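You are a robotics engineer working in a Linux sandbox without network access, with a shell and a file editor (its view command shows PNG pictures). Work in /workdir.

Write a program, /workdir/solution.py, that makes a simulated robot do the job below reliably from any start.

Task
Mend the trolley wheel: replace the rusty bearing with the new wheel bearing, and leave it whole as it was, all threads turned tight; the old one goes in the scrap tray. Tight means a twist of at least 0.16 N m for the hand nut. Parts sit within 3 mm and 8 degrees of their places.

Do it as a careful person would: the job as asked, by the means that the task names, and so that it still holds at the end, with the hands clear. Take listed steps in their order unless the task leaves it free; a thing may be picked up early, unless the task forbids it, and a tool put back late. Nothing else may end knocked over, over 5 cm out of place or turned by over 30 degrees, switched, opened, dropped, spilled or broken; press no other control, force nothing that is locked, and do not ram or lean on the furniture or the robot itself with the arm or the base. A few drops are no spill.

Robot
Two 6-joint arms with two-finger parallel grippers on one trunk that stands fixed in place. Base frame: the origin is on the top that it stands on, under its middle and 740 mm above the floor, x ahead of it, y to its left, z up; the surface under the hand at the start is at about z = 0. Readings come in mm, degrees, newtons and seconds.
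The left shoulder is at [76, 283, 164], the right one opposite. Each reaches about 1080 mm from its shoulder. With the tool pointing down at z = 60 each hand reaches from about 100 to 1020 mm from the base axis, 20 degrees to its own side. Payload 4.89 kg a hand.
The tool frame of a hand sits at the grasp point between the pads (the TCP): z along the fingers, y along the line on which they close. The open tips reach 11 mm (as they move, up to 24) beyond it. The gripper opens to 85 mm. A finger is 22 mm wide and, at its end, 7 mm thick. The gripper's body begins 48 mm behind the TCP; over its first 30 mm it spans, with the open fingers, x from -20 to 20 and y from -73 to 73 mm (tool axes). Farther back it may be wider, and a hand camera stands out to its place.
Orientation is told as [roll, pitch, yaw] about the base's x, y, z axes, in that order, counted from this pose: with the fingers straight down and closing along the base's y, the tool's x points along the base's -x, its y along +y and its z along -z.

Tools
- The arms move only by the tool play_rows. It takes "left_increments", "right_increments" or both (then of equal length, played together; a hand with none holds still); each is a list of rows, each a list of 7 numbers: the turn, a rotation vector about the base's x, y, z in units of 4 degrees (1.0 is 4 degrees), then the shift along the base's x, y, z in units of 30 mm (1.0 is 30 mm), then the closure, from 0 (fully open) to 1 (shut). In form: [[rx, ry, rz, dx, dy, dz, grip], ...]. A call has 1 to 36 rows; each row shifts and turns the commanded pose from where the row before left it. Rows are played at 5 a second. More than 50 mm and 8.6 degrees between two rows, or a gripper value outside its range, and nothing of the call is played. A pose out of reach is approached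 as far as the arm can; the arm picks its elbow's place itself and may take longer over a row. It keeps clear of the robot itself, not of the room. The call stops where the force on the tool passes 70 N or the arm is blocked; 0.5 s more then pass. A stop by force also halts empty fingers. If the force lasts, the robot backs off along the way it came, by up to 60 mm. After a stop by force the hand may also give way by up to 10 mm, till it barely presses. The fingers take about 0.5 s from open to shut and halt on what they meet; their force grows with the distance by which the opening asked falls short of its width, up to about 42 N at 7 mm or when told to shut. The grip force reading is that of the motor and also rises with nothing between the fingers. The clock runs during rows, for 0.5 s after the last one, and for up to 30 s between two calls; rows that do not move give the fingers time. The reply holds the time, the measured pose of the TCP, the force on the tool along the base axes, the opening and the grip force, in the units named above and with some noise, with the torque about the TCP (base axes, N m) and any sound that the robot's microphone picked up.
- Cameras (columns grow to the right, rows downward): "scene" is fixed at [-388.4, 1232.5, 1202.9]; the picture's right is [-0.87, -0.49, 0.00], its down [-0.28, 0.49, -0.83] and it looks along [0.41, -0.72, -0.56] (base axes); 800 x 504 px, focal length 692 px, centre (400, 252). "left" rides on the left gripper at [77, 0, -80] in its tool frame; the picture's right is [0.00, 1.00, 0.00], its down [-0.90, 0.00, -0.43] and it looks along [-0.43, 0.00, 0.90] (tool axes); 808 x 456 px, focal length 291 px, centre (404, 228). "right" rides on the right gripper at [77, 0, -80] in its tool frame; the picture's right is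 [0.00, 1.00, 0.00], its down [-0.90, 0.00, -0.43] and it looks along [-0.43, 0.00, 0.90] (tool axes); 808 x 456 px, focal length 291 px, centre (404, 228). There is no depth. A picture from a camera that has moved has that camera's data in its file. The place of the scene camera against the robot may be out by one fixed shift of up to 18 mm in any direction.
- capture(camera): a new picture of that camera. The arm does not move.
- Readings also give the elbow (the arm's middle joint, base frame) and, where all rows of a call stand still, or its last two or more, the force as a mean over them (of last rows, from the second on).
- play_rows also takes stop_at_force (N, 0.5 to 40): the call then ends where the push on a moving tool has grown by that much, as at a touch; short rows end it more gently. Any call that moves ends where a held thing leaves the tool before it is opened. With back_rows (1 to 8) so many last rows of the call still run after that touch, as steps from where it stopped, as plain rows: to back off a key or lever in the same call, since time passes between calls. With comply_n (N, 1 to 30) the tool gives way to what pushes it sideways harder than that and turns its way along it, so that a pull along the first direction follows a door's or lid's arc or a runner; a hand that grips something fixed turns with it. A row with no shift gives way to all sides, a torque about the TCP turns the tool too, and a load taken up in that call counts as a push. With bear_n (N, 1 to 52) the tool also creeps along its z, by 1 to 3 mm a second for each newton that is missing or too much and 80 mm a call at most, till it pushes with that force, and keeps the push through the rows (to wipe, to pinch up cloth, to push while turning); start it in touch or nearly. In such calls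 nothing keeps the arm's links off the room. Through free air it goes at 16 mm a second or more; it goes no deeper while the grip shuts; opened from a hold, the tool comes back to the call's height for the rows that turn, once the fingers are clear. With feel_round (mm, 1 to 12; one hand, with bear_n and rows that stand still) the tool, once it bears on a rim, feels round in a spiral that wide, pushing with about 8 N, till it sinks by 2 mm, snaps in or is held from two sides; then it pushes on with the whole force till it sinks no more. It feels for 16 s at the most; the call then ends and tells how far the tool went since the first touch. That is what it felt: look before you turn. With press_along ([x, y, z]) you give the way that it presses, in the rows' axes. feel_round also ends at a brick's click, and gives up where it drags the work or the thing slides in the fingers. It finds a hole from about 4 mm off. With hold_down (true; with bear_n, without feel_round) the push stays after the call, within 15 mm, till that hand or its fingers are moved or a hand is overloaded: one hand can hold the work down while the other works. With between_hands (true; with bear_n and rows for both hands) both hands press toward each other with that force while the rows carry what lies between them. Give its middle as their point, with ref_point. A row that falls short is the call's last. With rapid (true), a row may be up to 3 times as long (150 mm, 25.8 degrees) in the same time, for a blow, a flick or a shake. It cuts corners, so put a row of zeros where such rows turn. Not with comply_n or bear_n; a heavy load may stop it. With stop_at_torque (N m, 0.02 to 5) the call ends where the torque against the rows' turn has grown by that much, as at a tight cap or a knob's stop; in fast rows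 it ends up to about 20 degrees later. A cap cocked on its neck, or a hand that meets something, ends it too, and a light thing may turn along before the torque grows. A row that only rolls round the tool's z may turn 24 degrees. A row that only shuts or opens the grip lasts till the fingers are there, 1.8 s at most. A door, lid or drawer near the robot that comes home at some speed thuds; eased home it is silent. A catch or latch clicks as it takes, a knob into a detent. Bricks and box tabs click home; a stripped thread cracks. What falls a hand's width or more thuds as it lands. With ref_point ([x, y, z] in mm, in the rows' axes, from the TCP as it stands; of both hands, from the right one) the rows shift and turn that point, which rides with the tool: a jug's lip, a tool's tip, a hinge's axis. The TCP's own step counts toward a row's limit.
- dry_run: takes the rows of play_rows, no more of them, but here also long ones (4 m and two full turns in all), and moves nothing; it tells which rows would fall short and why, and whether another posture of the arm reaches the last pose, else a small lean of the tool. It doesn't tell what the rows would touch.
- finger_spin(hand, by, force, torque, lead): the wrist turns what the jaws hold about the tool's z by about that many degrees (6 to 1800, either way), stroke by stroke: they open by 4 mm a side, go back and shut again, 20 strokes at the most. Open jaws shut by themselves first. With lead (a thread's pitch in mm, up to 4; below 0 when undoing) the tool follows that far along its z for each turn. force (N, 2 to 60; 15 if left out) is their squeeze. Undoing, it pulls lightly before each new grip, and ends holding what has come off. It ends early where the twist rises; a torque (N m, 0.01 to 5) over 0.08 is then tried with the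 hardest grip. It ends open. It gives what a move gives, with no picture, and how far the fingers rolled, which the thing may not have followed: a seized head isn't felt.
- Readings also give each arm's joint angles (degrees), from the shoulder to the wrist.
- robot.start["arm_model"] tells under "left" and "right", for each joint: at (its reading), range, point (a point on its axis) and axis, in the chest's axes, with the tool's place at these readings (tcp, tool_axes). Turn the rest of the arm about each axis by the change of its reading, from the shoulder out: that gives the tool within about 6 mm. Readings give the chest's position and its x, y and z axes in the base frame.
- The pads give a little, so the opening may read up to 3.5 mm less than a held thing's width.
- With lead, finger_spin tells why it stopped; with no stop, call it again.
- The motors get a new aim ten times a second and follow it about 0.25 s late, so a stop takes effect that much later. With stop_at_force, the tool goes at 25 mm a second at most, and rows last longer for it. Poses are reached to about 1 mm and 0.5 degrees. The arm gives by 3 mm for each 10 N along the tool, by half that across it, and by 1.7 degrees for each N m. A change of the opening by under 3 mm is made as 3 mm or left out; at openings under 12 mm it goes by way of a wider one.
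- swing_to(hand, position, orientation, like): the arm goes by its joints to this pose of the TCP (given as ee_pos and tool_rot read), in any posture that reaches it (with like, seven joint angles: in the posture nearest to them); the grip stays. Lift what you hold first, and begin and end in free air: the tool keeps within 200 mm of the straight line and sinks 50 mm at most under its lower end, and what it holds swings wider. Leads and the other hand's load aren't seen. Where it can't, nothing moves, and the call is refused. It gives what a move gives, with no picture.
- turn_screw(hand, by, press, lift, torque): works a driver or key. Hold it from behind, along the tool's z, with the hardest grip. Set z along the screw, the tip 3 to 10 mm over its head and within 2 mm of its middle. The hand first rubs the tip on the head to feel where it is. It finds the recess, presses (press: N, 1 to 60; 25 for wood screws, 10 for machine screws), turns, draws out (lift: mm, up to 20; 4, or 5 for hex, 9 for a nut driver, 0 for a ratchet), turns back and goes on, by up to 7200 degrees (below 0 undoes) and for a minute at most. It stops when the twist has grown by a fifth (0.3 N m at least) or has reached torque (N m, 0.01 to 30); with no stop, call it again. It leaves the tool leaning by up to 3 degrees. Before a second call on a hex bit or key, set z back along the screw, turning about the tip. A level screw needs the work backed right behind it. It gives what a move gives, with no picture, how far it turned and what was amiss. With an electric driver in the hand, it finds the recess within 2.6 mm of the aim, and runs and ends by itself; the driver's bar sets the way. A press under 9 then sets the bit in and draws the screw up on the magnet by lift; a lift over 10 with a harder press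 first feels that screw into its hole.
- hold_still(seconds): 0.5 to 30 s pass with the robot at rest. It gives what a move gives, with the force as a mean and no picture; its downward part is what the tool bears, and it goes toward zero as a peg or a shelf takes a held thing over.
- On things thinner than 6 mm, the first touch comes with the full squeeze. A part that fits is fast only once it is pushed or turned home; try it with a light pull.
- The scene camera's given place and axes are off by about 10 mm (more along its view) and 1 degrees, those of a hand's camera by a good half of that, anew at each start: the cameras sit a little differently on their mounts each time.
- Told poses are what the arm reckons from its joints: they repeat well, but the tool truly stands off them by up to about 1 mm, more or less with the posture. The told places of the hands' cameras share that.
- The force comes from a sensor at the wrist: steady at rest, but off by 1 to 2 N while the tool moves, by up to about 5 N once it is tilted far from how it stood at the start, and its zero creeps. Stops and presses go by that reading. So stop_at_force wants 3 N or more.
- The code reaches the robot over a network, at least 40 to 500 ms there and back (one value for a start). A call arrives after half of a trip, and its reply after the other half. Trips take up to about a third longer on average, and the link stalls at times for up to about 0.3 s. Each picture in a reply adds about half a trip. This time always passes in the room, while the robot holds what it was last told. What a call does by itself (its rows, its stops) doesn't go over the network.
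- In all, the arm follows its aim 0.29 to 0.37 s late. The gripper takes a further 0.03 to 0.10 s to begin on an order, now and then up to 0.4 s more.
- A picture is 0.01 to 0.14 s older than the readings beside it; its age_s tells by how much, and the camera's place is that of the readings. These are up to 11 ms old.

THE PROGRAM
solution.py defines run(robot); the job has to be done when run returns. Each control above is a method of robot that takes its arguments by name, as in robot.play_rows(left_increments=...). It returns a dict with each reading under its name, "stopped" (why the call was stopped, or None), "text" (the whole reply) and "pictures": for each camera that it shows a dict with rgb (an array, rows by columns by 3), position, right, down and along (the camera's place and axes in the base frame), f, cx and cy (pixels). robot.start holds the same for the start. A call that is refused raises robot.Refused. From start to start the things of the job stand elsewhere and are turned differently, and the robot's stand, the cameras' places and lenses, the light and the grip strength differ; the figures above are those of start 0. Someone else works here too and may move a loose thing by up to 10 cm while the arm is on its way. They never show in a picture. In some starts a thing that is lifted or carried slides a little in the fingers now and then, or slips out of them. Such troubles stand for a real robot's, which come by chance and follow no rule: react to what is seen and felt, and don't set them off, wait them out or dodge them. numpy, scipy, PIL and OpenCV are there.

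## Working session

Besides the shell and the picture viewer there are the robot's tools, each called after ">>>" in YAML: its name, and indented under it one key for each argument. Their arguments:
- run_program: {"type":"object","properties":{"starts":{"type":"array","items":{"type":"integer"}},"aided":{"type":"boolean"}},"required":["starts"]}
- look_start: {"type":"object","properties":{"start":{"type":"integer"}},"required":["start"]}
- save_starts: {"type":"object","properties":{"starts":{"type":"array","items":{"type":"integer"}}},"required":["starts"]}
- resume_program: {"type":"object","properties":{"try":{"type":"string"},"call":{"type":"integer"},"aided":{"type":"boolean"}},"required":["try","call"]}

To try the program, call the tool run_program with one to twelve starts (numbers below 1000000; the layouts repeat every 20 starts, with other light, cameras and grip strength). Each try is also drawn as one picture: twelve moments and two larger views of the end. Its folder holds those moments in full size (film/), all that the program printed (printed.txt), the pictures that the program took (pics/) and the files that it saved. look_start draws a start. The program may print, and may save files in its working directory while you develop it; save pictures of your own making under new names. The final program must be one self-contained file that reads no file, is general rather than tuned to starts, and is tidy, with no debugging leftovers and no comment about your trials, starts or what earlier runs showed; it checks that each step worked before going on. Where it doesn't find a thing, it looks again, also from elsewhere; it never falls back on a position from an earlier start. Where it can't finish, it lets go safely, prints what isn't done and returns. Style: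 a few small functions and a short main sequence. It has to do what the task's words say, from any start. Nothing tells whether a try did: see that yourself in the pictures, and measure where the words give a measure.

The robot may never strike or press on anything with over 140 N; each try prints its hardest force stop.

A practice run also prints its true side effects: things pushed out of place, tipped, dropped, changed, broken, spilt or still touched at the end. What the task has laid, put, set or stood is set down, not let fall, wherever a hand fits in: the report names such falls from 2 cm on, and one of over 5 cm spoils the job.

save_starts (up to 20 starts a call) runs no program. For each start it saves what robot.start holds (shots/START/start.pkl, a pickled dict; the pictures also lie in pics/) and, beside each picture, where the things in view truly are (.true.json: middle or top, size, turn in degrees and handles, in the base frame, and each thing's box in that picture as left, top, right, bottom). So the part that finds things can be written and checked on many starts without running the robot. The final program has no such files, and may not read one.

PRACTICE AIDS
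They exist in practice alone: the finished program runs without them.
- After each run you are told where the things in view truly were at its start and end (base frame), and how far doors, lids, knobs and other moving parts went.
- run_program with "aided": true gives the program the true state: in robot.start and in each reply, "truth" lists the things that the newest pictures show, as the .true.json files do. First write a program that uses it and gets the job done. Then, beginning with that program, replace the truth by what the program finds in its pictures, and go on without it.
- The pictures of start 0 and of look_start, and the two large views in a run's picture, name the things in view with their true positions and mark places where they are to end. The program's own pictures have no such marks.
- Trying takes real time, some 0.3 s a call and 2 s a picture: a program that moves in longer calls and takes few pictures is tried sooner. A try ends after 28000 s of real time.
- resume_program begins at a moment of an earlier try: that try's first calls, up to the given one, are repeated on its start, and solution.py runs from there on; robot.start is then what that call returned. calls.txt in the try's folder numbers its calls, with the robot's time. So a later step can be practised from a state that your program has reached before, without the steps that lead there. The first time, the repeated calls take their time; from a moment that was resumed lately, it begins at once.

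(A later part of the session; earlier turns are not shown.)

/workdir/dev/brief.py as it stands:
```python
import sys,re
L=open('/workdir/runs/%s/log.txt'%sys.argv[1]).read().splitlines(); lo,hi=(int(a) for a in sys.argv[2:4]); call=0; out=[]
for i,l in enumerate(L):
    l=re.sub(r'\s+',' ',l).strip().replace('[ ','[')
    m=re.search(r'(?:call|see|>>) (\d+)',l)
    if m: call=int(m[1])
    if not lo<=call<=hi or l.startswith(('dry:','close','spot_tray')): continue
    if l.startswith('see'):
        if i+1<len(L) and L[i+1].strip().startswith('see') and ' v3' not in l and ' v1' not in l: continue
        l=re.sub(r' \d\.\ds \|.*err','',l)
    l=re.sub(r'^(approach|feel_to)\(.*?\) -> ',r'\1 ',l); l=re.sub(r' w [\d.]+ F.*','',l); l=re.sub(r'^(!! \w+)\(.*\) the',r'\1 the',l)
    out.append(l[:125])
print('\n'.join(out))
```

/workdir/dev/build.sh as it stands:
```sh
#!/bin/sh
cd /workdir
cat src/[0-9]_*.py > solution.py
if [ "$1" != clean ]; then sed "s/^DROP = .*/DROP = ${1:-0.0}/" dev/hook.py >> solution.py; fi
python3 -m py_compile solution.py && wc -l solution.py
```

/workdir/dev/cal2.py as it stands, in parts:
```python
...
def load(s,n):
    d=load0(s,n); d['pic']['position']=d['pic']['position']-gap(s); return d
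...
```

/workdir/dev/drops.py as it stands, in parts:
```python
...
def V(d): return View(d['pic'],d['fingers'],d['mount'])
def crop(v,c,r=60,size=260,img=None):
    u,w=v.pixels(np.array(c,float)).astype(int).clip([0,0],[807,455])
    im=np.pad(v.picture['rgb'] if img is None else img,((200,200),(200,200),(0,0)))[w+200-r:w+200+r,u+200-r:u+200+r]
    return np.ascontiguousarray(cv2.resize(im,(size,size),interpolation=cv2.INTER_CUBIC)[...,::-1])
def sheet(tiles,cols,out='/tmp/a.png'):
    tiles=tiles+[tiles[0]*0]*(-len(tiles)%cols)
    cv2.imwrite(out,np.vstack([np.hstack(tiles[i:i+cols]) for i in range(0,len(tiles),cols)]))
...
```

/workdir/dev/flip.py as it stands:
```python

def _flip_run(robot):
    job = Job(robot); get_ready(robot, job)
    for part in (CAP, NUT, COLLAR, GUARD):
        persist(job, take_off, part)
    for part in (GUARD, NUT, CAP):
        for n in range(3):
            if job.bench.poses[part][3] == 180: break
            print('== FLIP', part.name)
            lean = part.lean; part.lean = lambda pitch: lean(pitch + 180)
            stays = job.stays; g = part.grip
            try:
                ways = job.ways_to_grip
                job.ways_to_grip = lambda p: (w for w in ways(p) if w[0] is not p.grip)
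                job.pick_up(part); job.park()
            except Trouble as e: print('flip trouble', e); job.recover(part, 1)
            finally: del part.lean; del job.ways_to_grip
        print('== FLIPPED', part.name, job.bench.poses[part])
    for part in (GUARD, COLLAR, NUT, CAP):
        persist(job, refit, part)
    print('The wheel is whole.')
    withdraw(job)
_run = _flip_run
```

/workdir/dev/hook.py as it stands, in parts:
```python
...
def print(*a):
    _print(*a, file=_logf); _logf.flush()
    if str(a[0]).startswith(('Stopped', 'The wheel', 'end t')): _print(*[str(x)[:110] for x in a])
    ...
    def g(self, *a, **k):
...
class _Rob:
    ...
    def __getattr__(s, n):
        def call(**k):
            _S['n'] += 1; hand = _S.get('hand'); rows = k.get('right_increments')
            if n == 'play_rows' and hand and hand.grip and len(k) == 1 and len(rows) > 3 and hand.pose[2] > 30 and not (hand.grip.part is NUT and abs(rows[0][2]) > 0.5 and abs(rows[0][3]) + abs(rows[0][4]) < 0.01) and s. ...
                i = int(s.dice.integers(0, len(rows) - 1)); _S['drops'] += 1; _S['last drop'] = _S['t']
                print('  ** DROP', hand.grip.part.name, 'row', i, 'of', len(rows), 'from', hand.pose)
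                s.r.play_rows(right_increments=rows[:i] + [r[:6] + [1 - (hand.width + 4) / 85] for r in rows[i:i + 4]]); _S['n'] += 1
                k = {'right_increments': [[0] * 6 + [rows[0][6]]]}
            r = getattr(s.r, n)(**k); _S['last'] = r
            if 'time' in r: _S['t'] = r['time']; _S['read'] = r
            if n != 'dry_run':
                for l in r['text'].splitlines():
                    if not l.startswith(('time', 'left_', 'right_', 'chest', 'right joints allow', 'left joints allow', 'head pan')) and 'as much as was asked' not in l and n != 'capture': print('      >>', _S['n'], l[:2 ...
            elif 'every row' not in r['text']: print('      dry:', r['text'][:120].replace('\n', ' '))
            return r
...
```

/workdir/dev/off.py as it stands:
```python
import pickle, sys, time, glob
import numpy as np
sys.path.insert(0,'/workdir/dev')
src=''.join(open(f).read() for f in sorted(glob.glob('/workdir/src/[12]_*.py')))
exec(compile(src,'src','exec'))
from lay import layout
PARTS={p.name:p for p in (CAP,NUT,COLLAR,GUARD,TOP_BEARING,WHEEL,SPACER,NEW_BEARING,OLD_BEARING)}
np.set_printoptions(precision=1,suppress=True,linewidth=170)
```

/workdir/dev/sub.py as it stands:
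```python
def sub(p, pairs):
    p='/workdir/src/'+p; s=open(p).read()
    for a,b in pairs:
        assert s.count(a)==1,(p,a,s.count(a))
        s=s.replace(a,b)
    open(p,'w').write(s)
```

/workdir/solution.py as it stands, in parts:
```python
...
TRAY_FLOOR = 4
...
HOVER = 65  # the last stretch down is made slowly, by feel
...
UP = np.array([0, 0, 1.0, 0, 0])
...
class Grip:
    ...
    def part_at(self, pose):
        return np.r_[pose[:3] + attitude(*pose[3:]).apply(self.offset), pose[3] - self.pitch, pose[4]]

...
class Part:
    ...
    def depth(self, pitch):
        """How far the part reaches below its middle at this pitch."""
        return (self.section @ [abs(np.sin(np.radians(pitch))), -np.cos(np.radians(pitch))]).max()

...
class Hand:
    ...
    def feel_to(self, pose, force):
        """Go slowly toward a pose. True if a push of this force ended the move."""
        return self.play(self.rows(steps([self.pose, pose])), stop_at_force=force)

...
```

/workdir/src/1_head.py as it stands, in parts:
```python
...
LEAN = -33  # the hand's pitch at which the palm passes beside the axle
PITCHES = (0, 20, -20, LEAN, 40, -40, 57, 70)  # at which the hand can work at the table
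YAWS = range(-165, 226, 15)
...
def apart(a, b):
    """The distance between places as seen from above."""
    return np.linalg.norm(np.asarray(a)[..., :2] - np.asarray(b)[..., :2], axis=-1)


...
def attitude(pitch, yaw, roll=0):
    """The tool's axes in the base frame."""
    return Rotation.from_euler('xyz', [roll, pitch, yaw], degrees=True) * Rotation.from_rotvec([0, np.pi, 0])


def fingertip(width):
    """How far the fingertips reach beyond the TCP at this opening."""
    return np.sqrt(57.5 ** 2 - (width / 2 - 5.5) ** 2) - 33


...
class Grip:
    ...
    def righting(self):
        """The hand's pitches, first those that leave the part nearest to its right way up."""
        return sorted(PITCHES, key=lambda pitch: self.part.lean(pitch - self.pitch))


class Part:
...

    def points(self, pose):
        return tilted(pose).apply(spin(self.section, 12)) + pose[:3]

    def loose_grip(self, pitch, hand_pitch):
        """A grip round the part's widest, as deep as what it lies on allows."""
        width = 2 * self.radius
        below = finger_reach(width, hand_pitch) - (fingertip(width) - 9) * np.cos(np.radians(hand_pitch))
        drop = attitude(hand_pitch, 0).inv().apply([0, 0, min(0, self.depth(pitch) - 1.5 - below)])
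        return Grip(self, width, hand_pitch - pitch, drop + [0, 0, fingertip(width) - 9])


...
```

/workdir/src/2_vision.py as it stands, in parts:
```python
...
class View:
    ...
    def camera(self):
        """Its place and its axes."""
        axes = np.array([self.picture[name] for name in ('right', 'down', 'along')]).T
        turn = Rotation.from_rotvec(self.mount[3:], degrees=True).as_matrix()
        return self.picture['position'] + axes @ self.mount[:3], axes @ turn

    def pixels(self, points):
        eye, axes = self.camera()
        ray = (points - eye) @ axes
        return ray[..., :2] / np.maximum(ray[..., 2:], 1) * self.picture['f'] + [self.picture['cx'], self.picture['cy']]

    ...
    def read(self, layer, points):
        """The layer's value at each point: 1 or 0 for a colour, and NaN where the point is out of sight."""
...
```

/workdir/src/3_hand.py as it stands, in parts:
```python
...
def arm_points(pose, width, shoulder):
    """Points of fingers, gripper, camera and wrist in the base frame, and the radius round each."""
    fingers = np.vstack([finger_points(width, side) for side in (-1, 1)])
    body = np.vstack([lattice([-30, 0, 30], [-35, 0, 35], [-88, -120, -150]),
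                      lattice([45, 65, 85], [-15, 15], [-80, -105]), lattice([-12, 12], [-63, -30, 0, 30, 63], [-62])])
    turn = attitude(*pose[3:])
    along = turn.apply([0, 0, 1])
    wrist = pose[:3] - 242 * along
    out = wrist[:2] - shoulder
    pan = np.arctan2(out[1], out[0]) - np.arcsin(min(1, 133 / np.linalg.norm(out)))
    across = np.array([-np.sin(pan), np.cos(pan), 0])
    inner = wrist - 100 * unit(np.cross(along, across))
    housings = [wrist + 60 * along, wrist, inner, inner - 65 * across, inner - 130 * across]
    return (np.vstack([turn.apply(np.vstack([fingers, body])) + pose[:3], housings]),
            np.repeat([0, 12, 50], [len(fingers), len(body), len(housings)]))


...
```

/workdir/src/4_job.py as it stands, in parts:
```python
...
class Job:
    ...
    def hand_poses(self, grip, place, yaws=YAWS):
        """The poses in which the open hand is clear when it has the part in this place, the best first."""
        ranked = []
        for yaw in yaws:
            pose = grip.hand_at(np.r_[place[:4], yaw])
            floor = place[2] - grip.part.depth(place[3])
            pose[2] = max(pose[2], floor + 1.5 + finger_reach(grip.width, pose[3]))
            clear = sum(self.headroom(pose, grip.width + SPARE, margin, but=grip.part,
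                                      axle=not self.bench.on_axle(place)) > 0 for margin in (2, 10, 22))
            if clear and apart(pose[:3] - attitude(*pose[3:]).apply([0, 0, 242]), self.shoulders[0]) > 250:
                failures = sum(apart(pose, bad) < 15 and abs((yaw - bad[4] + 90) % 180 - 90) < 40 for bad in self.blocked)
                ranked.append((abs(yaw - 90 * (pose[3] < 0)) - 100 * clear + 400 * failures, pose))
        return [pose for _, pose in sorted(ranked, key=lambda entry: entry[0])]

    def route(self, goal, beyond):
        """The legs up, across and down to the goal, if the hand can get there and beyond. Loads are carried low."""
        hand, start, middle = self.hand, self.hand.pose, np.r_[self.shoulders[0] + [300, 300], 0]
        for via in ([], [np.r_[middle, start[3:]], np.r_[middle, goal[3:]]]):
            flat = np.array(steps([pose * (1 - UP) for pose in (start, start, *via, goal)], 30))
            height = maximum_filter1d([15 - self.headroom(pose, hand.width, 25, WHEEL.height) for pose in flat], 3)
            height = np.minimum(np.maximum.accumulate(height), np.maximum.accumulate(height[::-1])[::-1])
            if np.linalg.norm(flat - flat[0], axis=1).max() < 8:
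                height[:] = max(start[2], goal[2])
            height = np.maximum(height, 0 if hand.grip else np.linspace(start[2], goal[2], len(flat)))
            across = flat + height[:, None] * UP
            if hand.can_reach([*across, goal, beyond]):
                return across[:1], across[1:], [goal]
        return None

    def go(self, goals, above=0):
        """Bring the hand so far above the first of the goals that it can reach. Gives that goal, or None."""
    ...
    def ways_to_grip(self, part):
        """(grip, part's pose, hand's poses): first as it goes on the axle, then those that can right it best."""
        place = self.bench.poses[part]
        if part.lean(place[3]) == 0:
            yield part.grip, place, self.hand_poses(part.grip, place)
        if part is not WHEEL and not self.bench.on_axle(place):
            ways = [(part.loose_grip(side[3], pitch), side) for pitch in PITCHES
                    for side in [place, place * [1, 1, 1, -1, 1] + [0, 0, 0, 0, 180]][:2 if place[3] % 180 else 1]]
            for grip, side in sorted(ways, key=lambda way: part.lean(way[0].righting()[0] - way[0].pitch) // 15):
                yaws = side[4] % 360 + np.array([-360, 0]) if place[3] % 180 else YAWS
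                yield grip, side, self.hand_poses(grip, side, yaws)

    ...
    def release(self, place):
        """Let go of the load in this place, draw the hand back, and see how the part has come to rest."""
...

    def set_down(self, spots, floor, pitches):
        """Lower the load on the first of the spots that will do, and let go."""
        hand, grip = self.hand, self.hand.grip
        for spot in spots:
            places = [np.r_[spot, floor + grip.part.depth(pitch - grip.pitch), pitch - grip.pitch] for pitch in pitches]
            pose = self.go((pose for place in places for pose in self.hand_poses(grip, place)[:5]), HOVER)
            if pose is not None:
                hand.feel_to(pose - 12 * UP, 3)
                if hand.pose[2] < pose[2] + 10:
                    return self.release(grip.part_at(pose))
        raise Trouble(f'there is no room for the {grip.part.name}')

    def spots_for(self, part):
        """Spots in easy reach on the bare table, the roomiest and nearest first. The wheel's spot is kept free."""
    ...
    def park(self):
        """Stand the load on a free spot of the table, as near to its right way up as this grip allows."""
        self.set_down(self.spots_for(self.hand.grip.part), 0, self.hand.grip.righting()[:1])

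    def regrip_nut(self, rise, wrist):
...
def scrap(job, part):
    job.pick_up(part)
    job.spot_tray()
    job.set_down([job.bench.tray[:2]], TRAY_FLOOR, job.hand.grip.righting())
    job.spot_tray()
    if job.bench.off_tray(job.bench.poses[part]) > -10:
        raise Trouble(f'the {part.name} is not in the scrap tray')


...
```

```bash
cd /workdir && cat > /tmp/e4.py <<'E'
exec(open('dev/sub.py').read())
sub('1_head.py',[
("PITCHES = (0, 20, -20, LEAN, 40, -40, 57, 70)","PITCHES = (0, LEAN, 20, -20, 40, -40, 57, 65)"),
('''        """The hand's pitches, first those that leave the part nearest to its right way up."""
        return sorted(PITCHES, key=lambda pitch: self.part.lean(pitch - self.pitch))
''','''        """The hand's pitches, first those at which letting go does most to right the part."""
        return sorted(PITCHES, key=lambda pitch: self.part.awry(pitch - self.pitch))
'''),
('''    def points(self, pose):''','''    def awry(self, pitch):
        """How bad it is to let go at this pitch: the part falls upright, or stays on its side, or tumbles."""
        lean = self.lean(pitch)
        if lean < np.degrees(np.arctan2(2 * self.radius, self.height)) - 3:
            return lean
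        return 90 + min(rest / 2 + 5 * abs(lean - rest) for rest in self.rests)

    def points(self, pose):'''),
("def fingertip(width):",'''def wrist_at(pose):
    return pose[:3] - attitude(*pose[3:]).apply([0, 0, 242])


def fingertip(width):'''),
])
sub('3_hand.py',[("""    along = turn.apply([0, 0, 1])
    wrist = pose[:3] - 242 * along
""","""    along, wrist = turn.apply([0, 0, 1]), wrist_at(pose)
""")])
sub('4_job.py',[
("apart(pose[:3] - attitude(*pose[3:]).apply([0, 0, 242]), self.shoulders[0])","apart(wrist_at(pose), self.shoulders[0])"),
("""        hand, start, middle = self.hand, self.hand.pose, np.r_[self.shoulders[0] + [300, 300], 0]
        for via in ([], [np.r_[middle, start[3:]], np.r_[middle, goal[3:]]]):
""","""        hand, start = self.hand, self.hand.pose
        first, last = (np.r_[wrist_at(pose), 0, pose[4]] for pose in (start, goal))
        for via in ([], [first, np.r_[self.shoulders[0] + 300, 0, 0, (start[4] + goal[4]) / 2], last]):
"""),
("part.lean(way[0].righting()[0] - way[0].pitch) // 15","part.awry(way[0].righting()[0] - way[0].pitch) // 15"),
])
E
python3 /tmp/e4.py && cat > /tmp/n7.py <<'E'
exec(open('/workdir/dev/off.py').read())
for p in PARTS.values():
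    for r in p.rests[1:]:
        ways=[p.loose_grip(s,h) for h in PITCHES for s in ([r,-r] if r%180 else [r])]
        ways.sort(key=lambda g:p.awry(g.righting()[0]-g.pitch)//15)
        print(p.name,r,[(int((g.pitch+r) if (g.pitch+r) in PITCHES else g.pitch-r),g.righting()[0],p.lean(g.righting()[0]-g.pitch)) for g in ways[:7]])
E
python3 /tmp/n7.py
```

```text
hub cap 90 [(-33, 57, 0), (-20, 65, 5), (40, -40, 10), (-40, 57, 7), (57, -33, 0), (65, -20, 5), (0, 65, 25)]
hub cap 180 [(-33, 57, 90), (57, -33, 90), (-20, 65, 95), (65, -20, 95), (-40, 57, 83), (0, 0, 180), (20, 20, 180)]
hand nut 90 [(-33, 57, 0), (-20, 65, 5), (40, -40, 10), (-40, 57, 7), (57, -33, 0), (65, -20, 5), (0, 65, 25)]
hand nut 180 [(-33, 57, 90), (57, -33, 90), (-20, 65, 95), (65, -20, 95), (-40, 57, 83), (0, 0, 180), (20, 20, 180)]
axle collar 90 [(-33, 57, 0), (-33, 57, 0), (-20, 65, 5), (-20, 65, 5), (40, -40, 10), (40, -40, 10), (-40, 57, 7)]
thread guard 180 [(-40, 65, 75), (65, -40, 75), (0, 0, 180), (-33, -33, 180), (20, 20, 180), (-20, -20, 180), (40, 40, 180)]
upper bearing 80 [(-33, 40, 7), (-20, 57, 3), (40, -40, 0), (-40, 40, 0), (57, -20, 3), (65, -20, 5), (0, 65, 15)]
upper bearing 180 [(-33, 65, 82), (-40, 57, 83), (57, -40, 83), (65, -33, 82), (0, 0, 180), (20, 20, 180), (-20, -20, 180)]
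spacer 90 [(-33, 57, 0), (-33, 57, 0), (-20, 65, 5), (-20, 65, 5), (40, -40, 10), (40, -40, 10), (-40, 57, 7)]
new bearing 100 [(-33, 65, 2), (-40, 57, 3), (57, -40, 3), (65, -33, 2), (-20, 65, 15), (40, -40, 20), (0, 65, 35)]
new bearing 180 [(40, -40, 100), (-40, 40, 100), (-20, 57, 103), (57, -20, 103), (-33, 40, 107), (65, -20, 95), (0, 0, 180)]
rusty bearing 100 [(-33, 65, 2), (-40, 57, 3), (57, -40, 3), (65, -33, 2), (-20, 65, 15), (40, -40, 20), (0, 65, 35)]
rusty bearing 180 [(40, -40, 100), (-40, 40, 100), (-20, 57, 103), (57, -20, 103), (-33, 40, 107), (65, -20, 95), (0, 0, 180)]
```

```bash
cd /workdir && cat > /tmp/e5.py <<'E'
exec(open('dev/sub.py').read())
sub('4_job.py',[
('''    def set_down(self, spots, floor, pitches):
        """Lower the load on the first of the spots that will do, and let go."""
        hand, grip = self.hand, self.hand.grip
        for spot in spots:
            places = [np.r_[spot, floor + grip.part.depth(pitch - grip.pitch), pitch - grip.pitch] for pitch in pitches]
            pose = self.go((pose for place in places for pose in self.hand_poses(grip, place)[:5]), HOVER)
            if pose is not None:
                hand.feel_to(pose - 12 * UP, 3)
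                if hand.pose[2] < pose[2] + 10:
                    return self.release(grip.part_at(pose))
''','''    def set_down(self, spots_for, floor):
        """Stand the load on the first spot that will do, as near to its right way up as the grip allows."""
        hand, grip = self.hand, self.hand.grip
        for pitch in np.subtract(grip.righting(), grip.pitch):
            for spot in islice(spots_for(grip.part), 30):
                pose = self.go(self.hand_poses(grip, np.r_[spot, floor + grip.part.depth(pitch), pitch])[:5], HOVER)
                if pose is not None:
                    hand.feel_to(pose - 12 * UP, 3)
                    if hand.pose[2] < pose[2] + 10:
                        return self.release(grip.part_at(pose))
'''),
('''        """Stand the load on a free spot of the table, as near to its right way up as this grip allows."""
        self.set_down(self.spots_for(self.hand.grip.part), 0, self.hand.grip.righting()[:1])
''','''        self.set_down(self.spots_for, 0)
'''),
("job.set_down([job.bench.tray[:2]], TRAY_FLOOR, job.hand.grip.righting())","job.set_down(lambda _: [job.bench.tray[:2]], TRAY_FLOOR)"),
])
E
python3 /tmp/e5.py && sed -i "s/if not l.startswith(('time',/if not l.startswith(('time', 'stops so far',/" dev/hook.py && dev/build.sh 0.0 && cat dev/flip.py >> solution.py
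```

```text
1131 solution.py
```

>>> run_program:
  starts: [1,2,7]
  aided: true

```text
start 1: the program crashed; ended at 2871 s after 1932 calls; force stops 0; side effects: none; picture: runs/028_start1/film.png
truly, at the start (base frame, mm): wheel bearing middle [391.0, -49.0, 10.0], turned 136.0 degrees; wheel bearing middle [354.0, 82.0, 98.0], turned -90.0 degrees; thread guard middle [354.0, 82.0, 32.0], turned -90.0 degrees; thread guard middle [354.0, 82.0, 113.0], turned -90.0 degrees; spoked wheel middle [354.0, 82.0, 72.0], turned -90.0 degrees; axle collar middle [354.0, 82.0, 123.0], turned -90.0 degrees; hand nut middle [354.0, 82.0, 135.0], turned -90.0 degrees; hub cap middle [354.0, 82.0, 156.0], turned -90.0 degrees; scrap tray top [260.0, -102.0, 4.0], turned 37.0 degrees; leaflet middle [567.0, 0.0, 133.0], turned -83.0 degrees; light switch rocker middle [736.0, 600.0, 453.0], turned to 7.0 degrees (shut -7.0, open 7.0); scrap tray middle [260.0, -102.0, 15.0], turned 37.0 degrees
truly, at the end (base frame, mm): wheel bearing middle [391.0, -49.0, 10.0], turned 136.0 degrees; wheel bearing middle [354.0, 82.0, 98.0], turned -90.0 degrees; thread guard middle [354.0, 82.0, 32.0], turned -90.0 degrees; thread guard middle [354.0, 82.0, 113.0], turned -105.0 degrees; spoked wheel middle [354.0, 82.0, 72.0], turned -90.0 degrees; axle collar middle [354.0, 82.0, 123.0], turned -90.0 degrees; hand nut middle [464.0, -332.0, 19.0], turned -135.0 degrees; hub cap middle [373.0, -161.0, 10.0], turned -68.0 degrees; scrap tray top [260.0, -102.0, 4.0], turned 37.0 degrees; leaflet middle [567.0, 0.0, 133.0], turned -83.0 degrees; scrap tray middle [260.0, -102.0, 15.0], turned 37.0 degrees
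truly, parts that move: light switch rocker turns from -7 (shut) to 7 (open) degrees: 7 at the start, 7 to 7 on the way, 7 at the end
Traceback (most recent call last):
  File "solution.py", line 1131, in run
    _run(_Rob(robot)); print('end t', _S['t'], 'calls', _S['n'], 'test drops', _S['drops'], 'cpu %.0f' % _time.process_time())
    ~~~~^^^^^^^^^^^^^
  File "solution.py", line 1151, in _flip_run
    persist(job, refit, part)
    ~~~~~~~^^^^^^^^^^^^^^^^^^
  File "solution.py", line 1017, in persist
    return step(job, part)
  File "solution.py", line 1006, in refit
    if job.pick_up(part):
       ~~~~~~~~~~~^^^^^^
  File "solution.py", line 1079, in g
    try: r = f(self, *a, **k)
             ~^^^^^^^^^^^^^^^
  File "solution.py", line 846, in pick_up
    grip, place = self.approach(part)
                  ~~~~~~~~~~~~~^^^^^^
  File "solution.py", line 1079, in g
    try: r = f(self, *a, **k)
             ~^^^^^^^^^^^^^^^
  File "solution.py", line 823, in approach
    raise Trouble(f'the {part.name} is out of reach')
<run_path>.Trouble: the hand nut is out of reach

start 2: the program crashed; ended at 2343 s after 1773 calls; force stops 0; side effects: none; picture: runs/028_start2/film.png
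truly, at the start (base frame, mm): wheel bearing middle [243.0, -84.0, 10.0], turned 74.0 degrees; thread guard middle [204.0, 32.0, 113.0], turned -90.0 degrees; spoked wheel middle [204.0, 32.0, 72.0], turned -90.0 degrees; hand nut middle [204.0, 32.0, 135.0], turned -90.0 degrees; hub cap middle [204.0, 32.0, 156.0], turned -90.0 degrees; leaflet middle [459.0, 124.0, 133.0], turned -93.0 degrees
truly, at the end (base frame, mm): wheel bearing middle [243.0, -84.0, 10.0], turned 74.0 degrees; thread guard middle [204.0, 32.0, 113.0], turned 151.0 degrees; spoked wheel middle [204.0, 32.0, 72.0], turned -91.0 degrees; axle collar middle [204.0, 33.0, 123.0], turned -90.0 degrees; hand nut middle [140.0, -108.0, 19.0], turned 76.0 degrees; hub cap middle [264.0, 175.0, 10.0], turned -47.0 degrees; scrap tray top [162.0, -270.0, 4.0], turned 132.0 degrees; leaflet middle [459.0, 124.0, 133.0], turned -93.0 degrees; scrap tray middle [162.0, -270.0, 15.0], turned 132.0 degrees
Traceback (most recent call last):
  File "solution.py", line 1131, in run
    _run(_Rob(robot)); print('end t', _S['t'], 'calls', _S['n'], 'test drops', _S['drops'], 'cpu %.0f' % _time.process_time())
    ~~~~^^^^^^^^^^^^^
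  File "solution.py", line 1151, in _flip_run
    persist(job, refit, part)
    ~~~~~~~^^^^^^^^^^^^^^^^^^
  File "solution.py", line 1017, in persist
    return step(job, part)
  File "solution.py", line 1006, in refit
    if job.pick_up(part):
       ~~~~~~~~~~~^^^^^^
  File "solution.py", line 1079, in g
    try: r = f(self, *a, **k)
             ~^^^^^^^^^^^^^^^
  File "solution.py", line 846, in pick_up
    grip, place = self.approach(part)
                  ~~~~~~~~~~~~~^^^^^^
  File "solution.py", line 1079, in g
    try: r = f(self, *a, **k)
             ~^^^^^^^^^^^^^^^
  File "solution.py", line 823, in approach
    raise Trouble(f'the {part.name} is out of reach')
<run_path>.Trouble: the hand nut is out of reach

start 7: the program crashed; ended at 3252 s after 2087 calls; force stops 0; side effects: none; picture: runs/028_start7/film.png
truly, at the start (base frame, mm): wheel bearing middle [18.0, -91.0, 10.0], turned 9.0 degrees; wheel bearing middle [254.0, 82.0, 98.0], turned -90.0 degrees; thread guard middle [254.0, 82.0, 32.0], turned -90.0 degrees; thread guard middle [254.0, 82.0, 113.0], turned -90.0 degrees; spoked wheel middle [254.0, 82.0, 72.0], turned -90.0 degrees; axle collar middle [254.0, 82.0, 123.0], turned -90.0 degrees; hand nut middle [254.0, 82.0, 135.0], turned -90.0 degrees; hub cap middle [254.0, 82.0, 156.0], turned -90.0 degrees; leaflet middle [486.0, 99.0, 133.0], turned -96.0 degrees; light switch rocker middle [636.0, 600.0, 453.0], turned to 7.0 degrees (shut -7.0, open 7.0)
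truly, at the end (base frame, mm): wheel bearing middle [18.0, -91.0, 10.0], turned 9.0 degrees; wheel bearing middle [254.0, 82.0, 98.0], turned -90.0 degrees; thread guard middle [254.0, 82.0, 32.0], turned -90.0 degrees; thread guard middle [255.0, 82.0, 113.0], turned -84.0 degrees; spoked wheel middle [254.0, 82.0, 72.0], turned -90.0 degrees; axle collar middle [254.0, 82.0, 123.0], turned -91.0 degrees; hand nut middle [143.0, -104.0, 19.0], turned -174.0 degrees; hub cap middle [186.0, -60.0, 10.0], turned 141.0 degrees; scrap tray top [251.0, -193.0, 4.0], turned -95.0 degrees
truly, parts that move: light switch rocker turns from -7 (shut) to 7 (open) degrees: 7 at the start, 7 to 7 on the way, 7 at the end
Traceback (most recent call last):
  File "solution.py", line 1131, in run
    _run(_Rob(robot)); print('end t', _S['t'], 'calls', _S['n'], 'test drops', _S['drops'], 'cpu %.0f' % _time.process_time())
    ~~~~^^^^^^^^^^^^^
  File "solution.py", line 1151, in _flip_run
    persist(job, refit, part)
    ~~~~~~~^^^^^^^^^^^^^^^^^^
  File "solution.py", line 1016, in persist
    job.recover(part, attempt)
    ~~~~~~~~~~~^^^^^^^^^^^^^^^
  File "solution.py", line 1079, in g
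    try: r = f(self, *a, **k)
             ~^^^^^^^^^^^^^^^
  File "solution.py", line 984, in recover
    self.spot_tray()
    ~~~~~~~~~~~~~~^^
  File "solution.py", line 1079, in g
    try: r = f(self, *a, **k)
             ~^^^^^^^^^^^^^^^
  File "solution.py", line 802, in spot_tray
    raise Trouble('the scrap tray is not to be seen')
<run_path>.Trouble: the scrap tray is not to be seen
```

```bash
cd /workdir && for s in 1 2 7; do echo "--- $s"; python3 dev/brief.py 028_start$s 140 5500 | grep -E "FLIP|!!|flip|v3|approach" | sed -E 's/array//; s/^see [0-9]+ //' | cut -c1-105 | head -34; done
```

```text
--- 1
thread guard [389.6 -268.2 5.5 180. 0.6] fit 0.63 v3 [-1.4 -0.2 -0.5] tilt 180
== FLIPPED thread guard [389.6 -268.2 5.5 180. 0.6]
== FLIP hand nut
approach ('grip-33', False, ([324.7, 252.7, 91.5, -32.9, 0. ]))
hand nut [352.5 -3. 7.5 0. 7.9] fit 0.26 v3 [-38.5 46. -2.5] tilt 0
hand nut [299.8 -129.6 23.7 90. 126.8] fit 0.14 v3 [39.8 -27.6 8.7] tilt 0
hand nut [309.5 308.3 7.5 0. 0. ] fit 0.00 v3 [-44.5 226.3 -24.5] tilt 180
hand nut [291.9 -134.9 23.7 90. 127.6] fit 0.13 v3 [31.9 -32.9 8.7] tilt 0
hand nut [332. 315.8 7.5 0. 0. ] fit 0.00 v3 [-22. 233.8 -24.5] tilt 180
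hand nut [558.1 243. 19.7 90. 111.2] fit 0.06 v3 [204.1 161. -12.3] tilt 180
== FLIP hand nut
approach ('grip-33', False, ([352.2, -10.2, 90.8, -33.1, 90.2]))
hand nut [351.9 -2.9 7.5 0. -16.7] fit 0.27 v3 [-39.1 46.1 -2.5] tilt 0
hand nut [347.9 79.8 135.5 0. 21.1] fit 0.24 v3 [-6.1 -2.2 37.5] tilt 180
hand nut [418.1 231.5 7.5 0. 0. ] fit 0.00 v3 [64.1 149.5 -24.5] tilt 180
hand nut [414. 92.3 19.7 90. 175.9] fit 0.13 v3 [60. 10.3 -12.3] tilt 180
approach ('grip-33', False, ([352. , -10.1, 92. , -32.9, 90. ]))
hand nut [351.2 -3.5 7.5 180. -7.8] fit 0.26 v3 [-39.8 45.5 -2.5] tilt 0
hand nut [370.7 118.9 13.5 180. -9.1] fit 0.25 v3 [16.7 36.9 -18.5] tilt 180
hand nut [406.9 109.5 94.5 0. -6.3] fit 0.15 v3 [52.9 27.5 -3.5] tilt 180
!! search the hand nut is not to be found [410.4 118.7 120. 0.1 165.2] 53.3 call 573
flip trouble the hand nut is not to be found
hand nut [355. 167.4 19.7 90. 157.1] fit 0.32 v3 [1. 85.4 -12.3] tilt 180
hand nut [329. 108.9 13.5 180. 9.2] fit 0.19 v3 [-25. 26.9 -18.5] tilt 180
hand nut [384.8 54.1 13.5 180. -8.1] fit 0.22 v3 [30.8 -27.9 -18.5] tilt 180
hand nut [309.4 105.4 13.5 180. -8.8] fit 0.20 v3 [-44.6 23.4 -18.5] tilt 180
hand nut [351.2 -3.1 7.5 180. -11.4] fit 0.25 v3 [-39.8 45.9 -2.5] tilt 0
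== FLIP hand nut
!! approach the hand nut is out of reach [356.6 2.2 119.7 0.1 135.2] 53.3 call 678
flip trouble the hand nut is out of reach
hand nut [355. 167.7 19.7 90. 154. ] fit 0.30 v3 [1. 85.7 -12.3] tilt 180
hand nut [392. 81.7 25.7 90. 170.2] fit 0.20 v3 [38. -0.3 -6.3] tilt 180
hand nut [373.2 52. 13.5 180. 13.1] fit 0.22 v3 [19.2 -30. -18.5] tilt 180
hand nut [310.3 106.8 7.5 180. 4.3] fit 0.19 v3 [-43.7 24.8 -24.5] tilt 180
--- 2
== FLIP thread guard
approach ('grip-40', False, ([435.9, -371.3, 89.3, -39.8, 90. ]))
thread guard [436.2 -382.9 5.5 180. -26.3] fit 0.64 v3 [0.2 -0.9 -0.5] tilt 180
== FLIPPED thread guard [436.2 -382.9 5.5 180. -26.3]
== FLIP hand nut
approach ('grip-33', False, ([146. , -114. , 91.7, -32.8, 134.8]))
!! feel_to the hand nut is not in the fingers [158.5 -112.7 75.6 57.2 -15. ] 29.9 call 194
flip trouble the hand nut is not in the fingers
hand nut [205.7 -51.6 7.5 180. -14.6] fit 0.27 v3 [-37.3 32.4 -2.5] tilt 0
hand nut [281.7 35.4 19.7 90. -3. ] fit 0.20 v3 [77.7 3.4 -52.3] tilt 0
hand nut [185.7 60.9 13.5 180. 21.5] fit 0.21 v3 [-18.3 28.9 -58.5] tilt 0
hand nut [241.1 52.7 7.5 180. 6.1] fit 0.15 v3 [37.1 20.7 -64.5] tilt 0
hand nut [177.4 53.7 25.7 90. 149. ] fit 0.19 v3 [-26.6 21.7 -46.3] tilt 0
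== FLIPPED hand nut [205.7 -51.6 7.5 180. -14.6]
== FLIP hub cap
approach ('grip-33', False, ([256.4, 175.1, 92. , -33.1, -30.2]))
== FLIP hub cap
approach ('grip-90', False, ([266.7, 170.6, 92.9, 0.2, 91. ]))
hub cap [263.3 175.1 10.2 180. -1.9] fit 0.84 v3 [-0.7 0.1 0.2] tilt 180
== FLIPPED hub cap [263.3 175.1 10.2 180. -1.9]
approach ('grip-220', False, ([436. , -389.3, 88. , -40. , 90.1]))
thread guard [96.2 -98.1 5.5 180. 3.4] fit 0.65 v3 [0.2 -0.1 -0.5] tilt 180
approach ('grip-220', False, ([102.7, -101.5, 89.1, -39.9, 150.2]))
thread guard [96.2 -98.2 5.5 180. 23.2] fit 0.65 v3 [0.2 -0.2 -0.5] tilt 180
approach ('grip-220', False, ([102.4, -101.8, 88.5, -40. , 149.7]))
thread guard [96. -98.2 5.5 180. 19.1] fit 0.65 v3 [0. -0.2 -0.5] tilt 180
approach ('grip-220', False, ([101.5, -101.9, 88.9, -39.6, 150.4]))
thread guard [90.5 -96.4 5.5 180. 2.6] fit 0.65 v3 [-0.5 -0.4 -0.5] tilt 180
approach ('grip-220', False, ([97. , -99.4, 88.8, -39.8, 150.2]))
thread guard [90.6 -96.2 5.5 180. 17.5] fit 0.65 v3 [-0.4 -0.2 -0.5] tilt 180
approach ('grip-220', False, ([96.2, -100. , 89.8, -40. , 150.1]))
thread guard [122.7 -5.4 5.5 180. -7.5] fit 0.66 v3 [-0.3 -0.4 -0.5] tilt 180
approach ('grip-180', False, ([122.3, -5.4, 86.7, 0.1, 15.1]))
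!! feel_to the thread guard is not in the fingers [459.8 -355.8 51.8 -0.2 0.3] 46.4 call 612
--- 7
== FLIP thread guard
approach ('grip-40', False, ([440.6, -406.8, 88.7, -40. , 89.9]))
thread guard [442.2 -420.1 5.5 180. 8. ] fit 0.64 v3 [-0.8 -0.1 -0.5] tilt 180
== FLIPPED thread guard [442.2 -420.1 5.5 180. 8. ]
== FLIP hand nut
approach ('grip-33', False, ([149.3, -108.9, 92.4, -33.1, 135.2]))
!! move the hand nut is not in the fingers [148.6 -109.1 97.9 -32.7 134.9] 29.7 call 190
flip trouble the hand nut is not in the fingers
hand nut [137.9 -107.2 7.5 0. 1.9] fit 0.65 v3 [-0.1 -0.2 -0.5] tilt 0
== FLIP hand nut
approach ('grip-33', False, ([143.3, -112. , 92.6, -33.2, 135.2]))
hand nut [253.3 -3. 7.5 0. 4.2] fit 0.28 v3 [-30.7 53. 2.5] tilt 0
hand nut [385. 65.3 19.7 90. 157.6] fit 0.19 v3 [131. -16.7 -12.3] tilt 180
hand nut [259.3 257.6 7.5 0. 0. ] fit 0.00 v3 [5.3 175.6 -24.5] tilt 180
hand nut [273.4 175.4 19.7 90. 360.8] fit 0.16 v3 [19.4 93.4 -12.3] tilt 180
hand nut [255.4 166.2 7.5 180. -13.6] fit 0.28 v3 [1.4 84.2 -24.5] tilt 180
== FLIP hand nut
approach ('grip-33', False, ([253.3, -11.2, 91.1, -33. , 90. ]))
hand nut [253.7 -3.1 7.5 0. 18.5] fit 0.30 v3 [-30.3 52.9 2.5] tilt 0
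hand nut [391.9 46.6 19.7 90. 316.9] fit 0.22 v3 [137.9 -35.4 -12.3] tilt 180
hand nut [287.3 110.9 13.5 180. -2.8] fit 0.16 v3 [33.3 28.9 -18.5] tilt 180
hand nut [284.9 129.1 13.5 180. -8.1] fit 0.26 v3 [30.9 47.1 -18.5] tilt 180
hand nut [471.4 317.2 19.7 90. 61.7] fit 0.14 v3 [-14.6 218.2 -113.3] tilt 0
approach ('grip-33', False, ([253.8, -10.5, 91.5, -33.1, 90.1]))
hand nut [252.4 -3.2 7.5 180. -14.7] fit 0.28 v3 [-31.6 52.8 2.5] tilt 0
hand nut [404.5 168.1 7.5 180. 7.7] fit 0.13 v3 [-81.5 69.1 -125.5] tilt 0
hand nut [337.5 103.4 19.7 90. 24.3] fit 0.15 v3 [83.5 21.4 -12.3] tilt 180
hand nut [296.1 64.6 13.5 180. 10.1] fit 0.22 v3 [42.1 -17.4 -18.5] tilt 180
approach ('grip-213', False, ([251.7, -11.2, 91.3, -33.1, 89.9]))
!! close the fingers did not get the hand nut [252.2 -10.7 26.4 -33.1 90. ] 29.3 call 505
flip trouble the fingers did not get the hand nut
hand nut [251.7 -1.3 13.5 180. 7.5] fit 0.26 v3 [-32.3 54.7 8.5] tilt 0
hand nut [282. 156.4 25.7 90. 69. ] fit 0.15 v3 [28. 74.4 -6.3] tilt 180
hand nut [249.3 167.9 19.7 90. 361.2] fit 0.31 v3 [-4.7 85.9 -12.3] tilt 180
```

```bash
cd /workdir && cat > /tmp/n8.py <<'E'
exec(open('/workdir/dev/drops.py').read())
tiles=[]
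for run in ('028_start1','028_start2','028_start7'):
    k=0
    for f in sorted(glob.glob('/workdir/runs/%s/v*.pkl'%run)):
        d=pickle.load(open(f,'rb'))
        c=[o for o in d['truth'] or [] if o['name']=='hand nut' and 60<o['tilt']<120 and o['centre'][2]<22]
        if not c: continue
        v=V(d); dist=np.linalg.norm(v.camera()[0]-c[0]['centre']); u,w=v.pixels(np.array(c[0]['centre'],float))
        if dist<420 and 30<u<780 and 30<w<300 and k<6:
            k+=1; print(run,d['n'],c[0]['centre'],c[0]['tilt'],c[0]['yaw'],int(dist),d['pose']); tiles.append(crop(v,c[0]['centre'],int(291*45/dist),260))
sheet(tiles,6)
E
python3 /tmp/n8.py
```

```text
028_start1 205 [464.0, -332.0, 19.0] 90 -135.0 252 [ 458.2 -326.4  169.4   -0.2  -44.9]
028_start1 208 [464.0, -332.0, 19.0] 90 -135.0 250 [ 458.3 -326.5  169.9   -0.2   44.6]
028_start1 211 [464.0, -332.0, 19.0] 90 -135.0 247 [ 458.2 -326.4  169.6    0.1  135.3]
028_start1 808 [464.0, -332.0, 19.0] 90 -135.0 332 [ 365.9 -153.7   92.4  -32.9  -60.3]
028_start1 809 [464.0, -332.0, 19.0] 90 -135.0 332 [ 365.9 -153.7   92.4  -32.9  -60.3]
028_start1 816 [464.0, -332.0, 19.0] 90 -135.0 297 [ 370.3 -165.3  160.2   -0.1   44.9]
028_start2 199 [139.0, -108.0, 20.0] 90 76.0 330 [ 158.5 -112.8  260.2    0.2    0. ]
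028_start2 202 [139.0, -108.0, 20.0] 90 76.0 365 [203.9  31.5 271.7   0.    0. ]
028_start2 205 [139.0, -108.0, 20.0] 90 76.0 356 [203.6  31.6 271.3  -0.2 119.8]
028_start2 220 [139.0, -108.0, 20.0] 90 76.0 312 [ 161.3 -266.7  200.1    0.1   -0.1]
028_start2 224 [139.0, -108.0, 20.0] 90 76.0 217 [202.4 -53.8 119.4   0.2 -45.2]
028_start2 229 [139.0, -108.0, 20.0] 90 76.0 184 [202.1 -54.8 119.8   0.1  44.8]
028_start7 245 [144.0, -101.0, 19.0] 90 -166.0 238 [ 202.9 -202.6  174.8   -0.2  -45.2]
028_start7 248 [144.0, -101.0, 19.0] 90 -166.0 282 [ 202.7 -202.5  173.2   -0.1   45.2]
028_start7 254 [144.0, -101.0, 19.0] 90 -166.0 272 [255.4  -2.6 158.    0.  -44.9]
028_start7 260 [144.0, -101.0, 19.0] 90 -166.0 279 [255.4  -1.6 158.1   0.  135.2]
028_start7 273 [144.0, -101.0, 19.0] 90 -166.0 413 [390.6  33.6 207.8   0.  135.1]
028_start7 351 [144.0, -101.0, 19.0] 90 -166.0 376 [261.  140.6 163.4   0.  -45.3]
```

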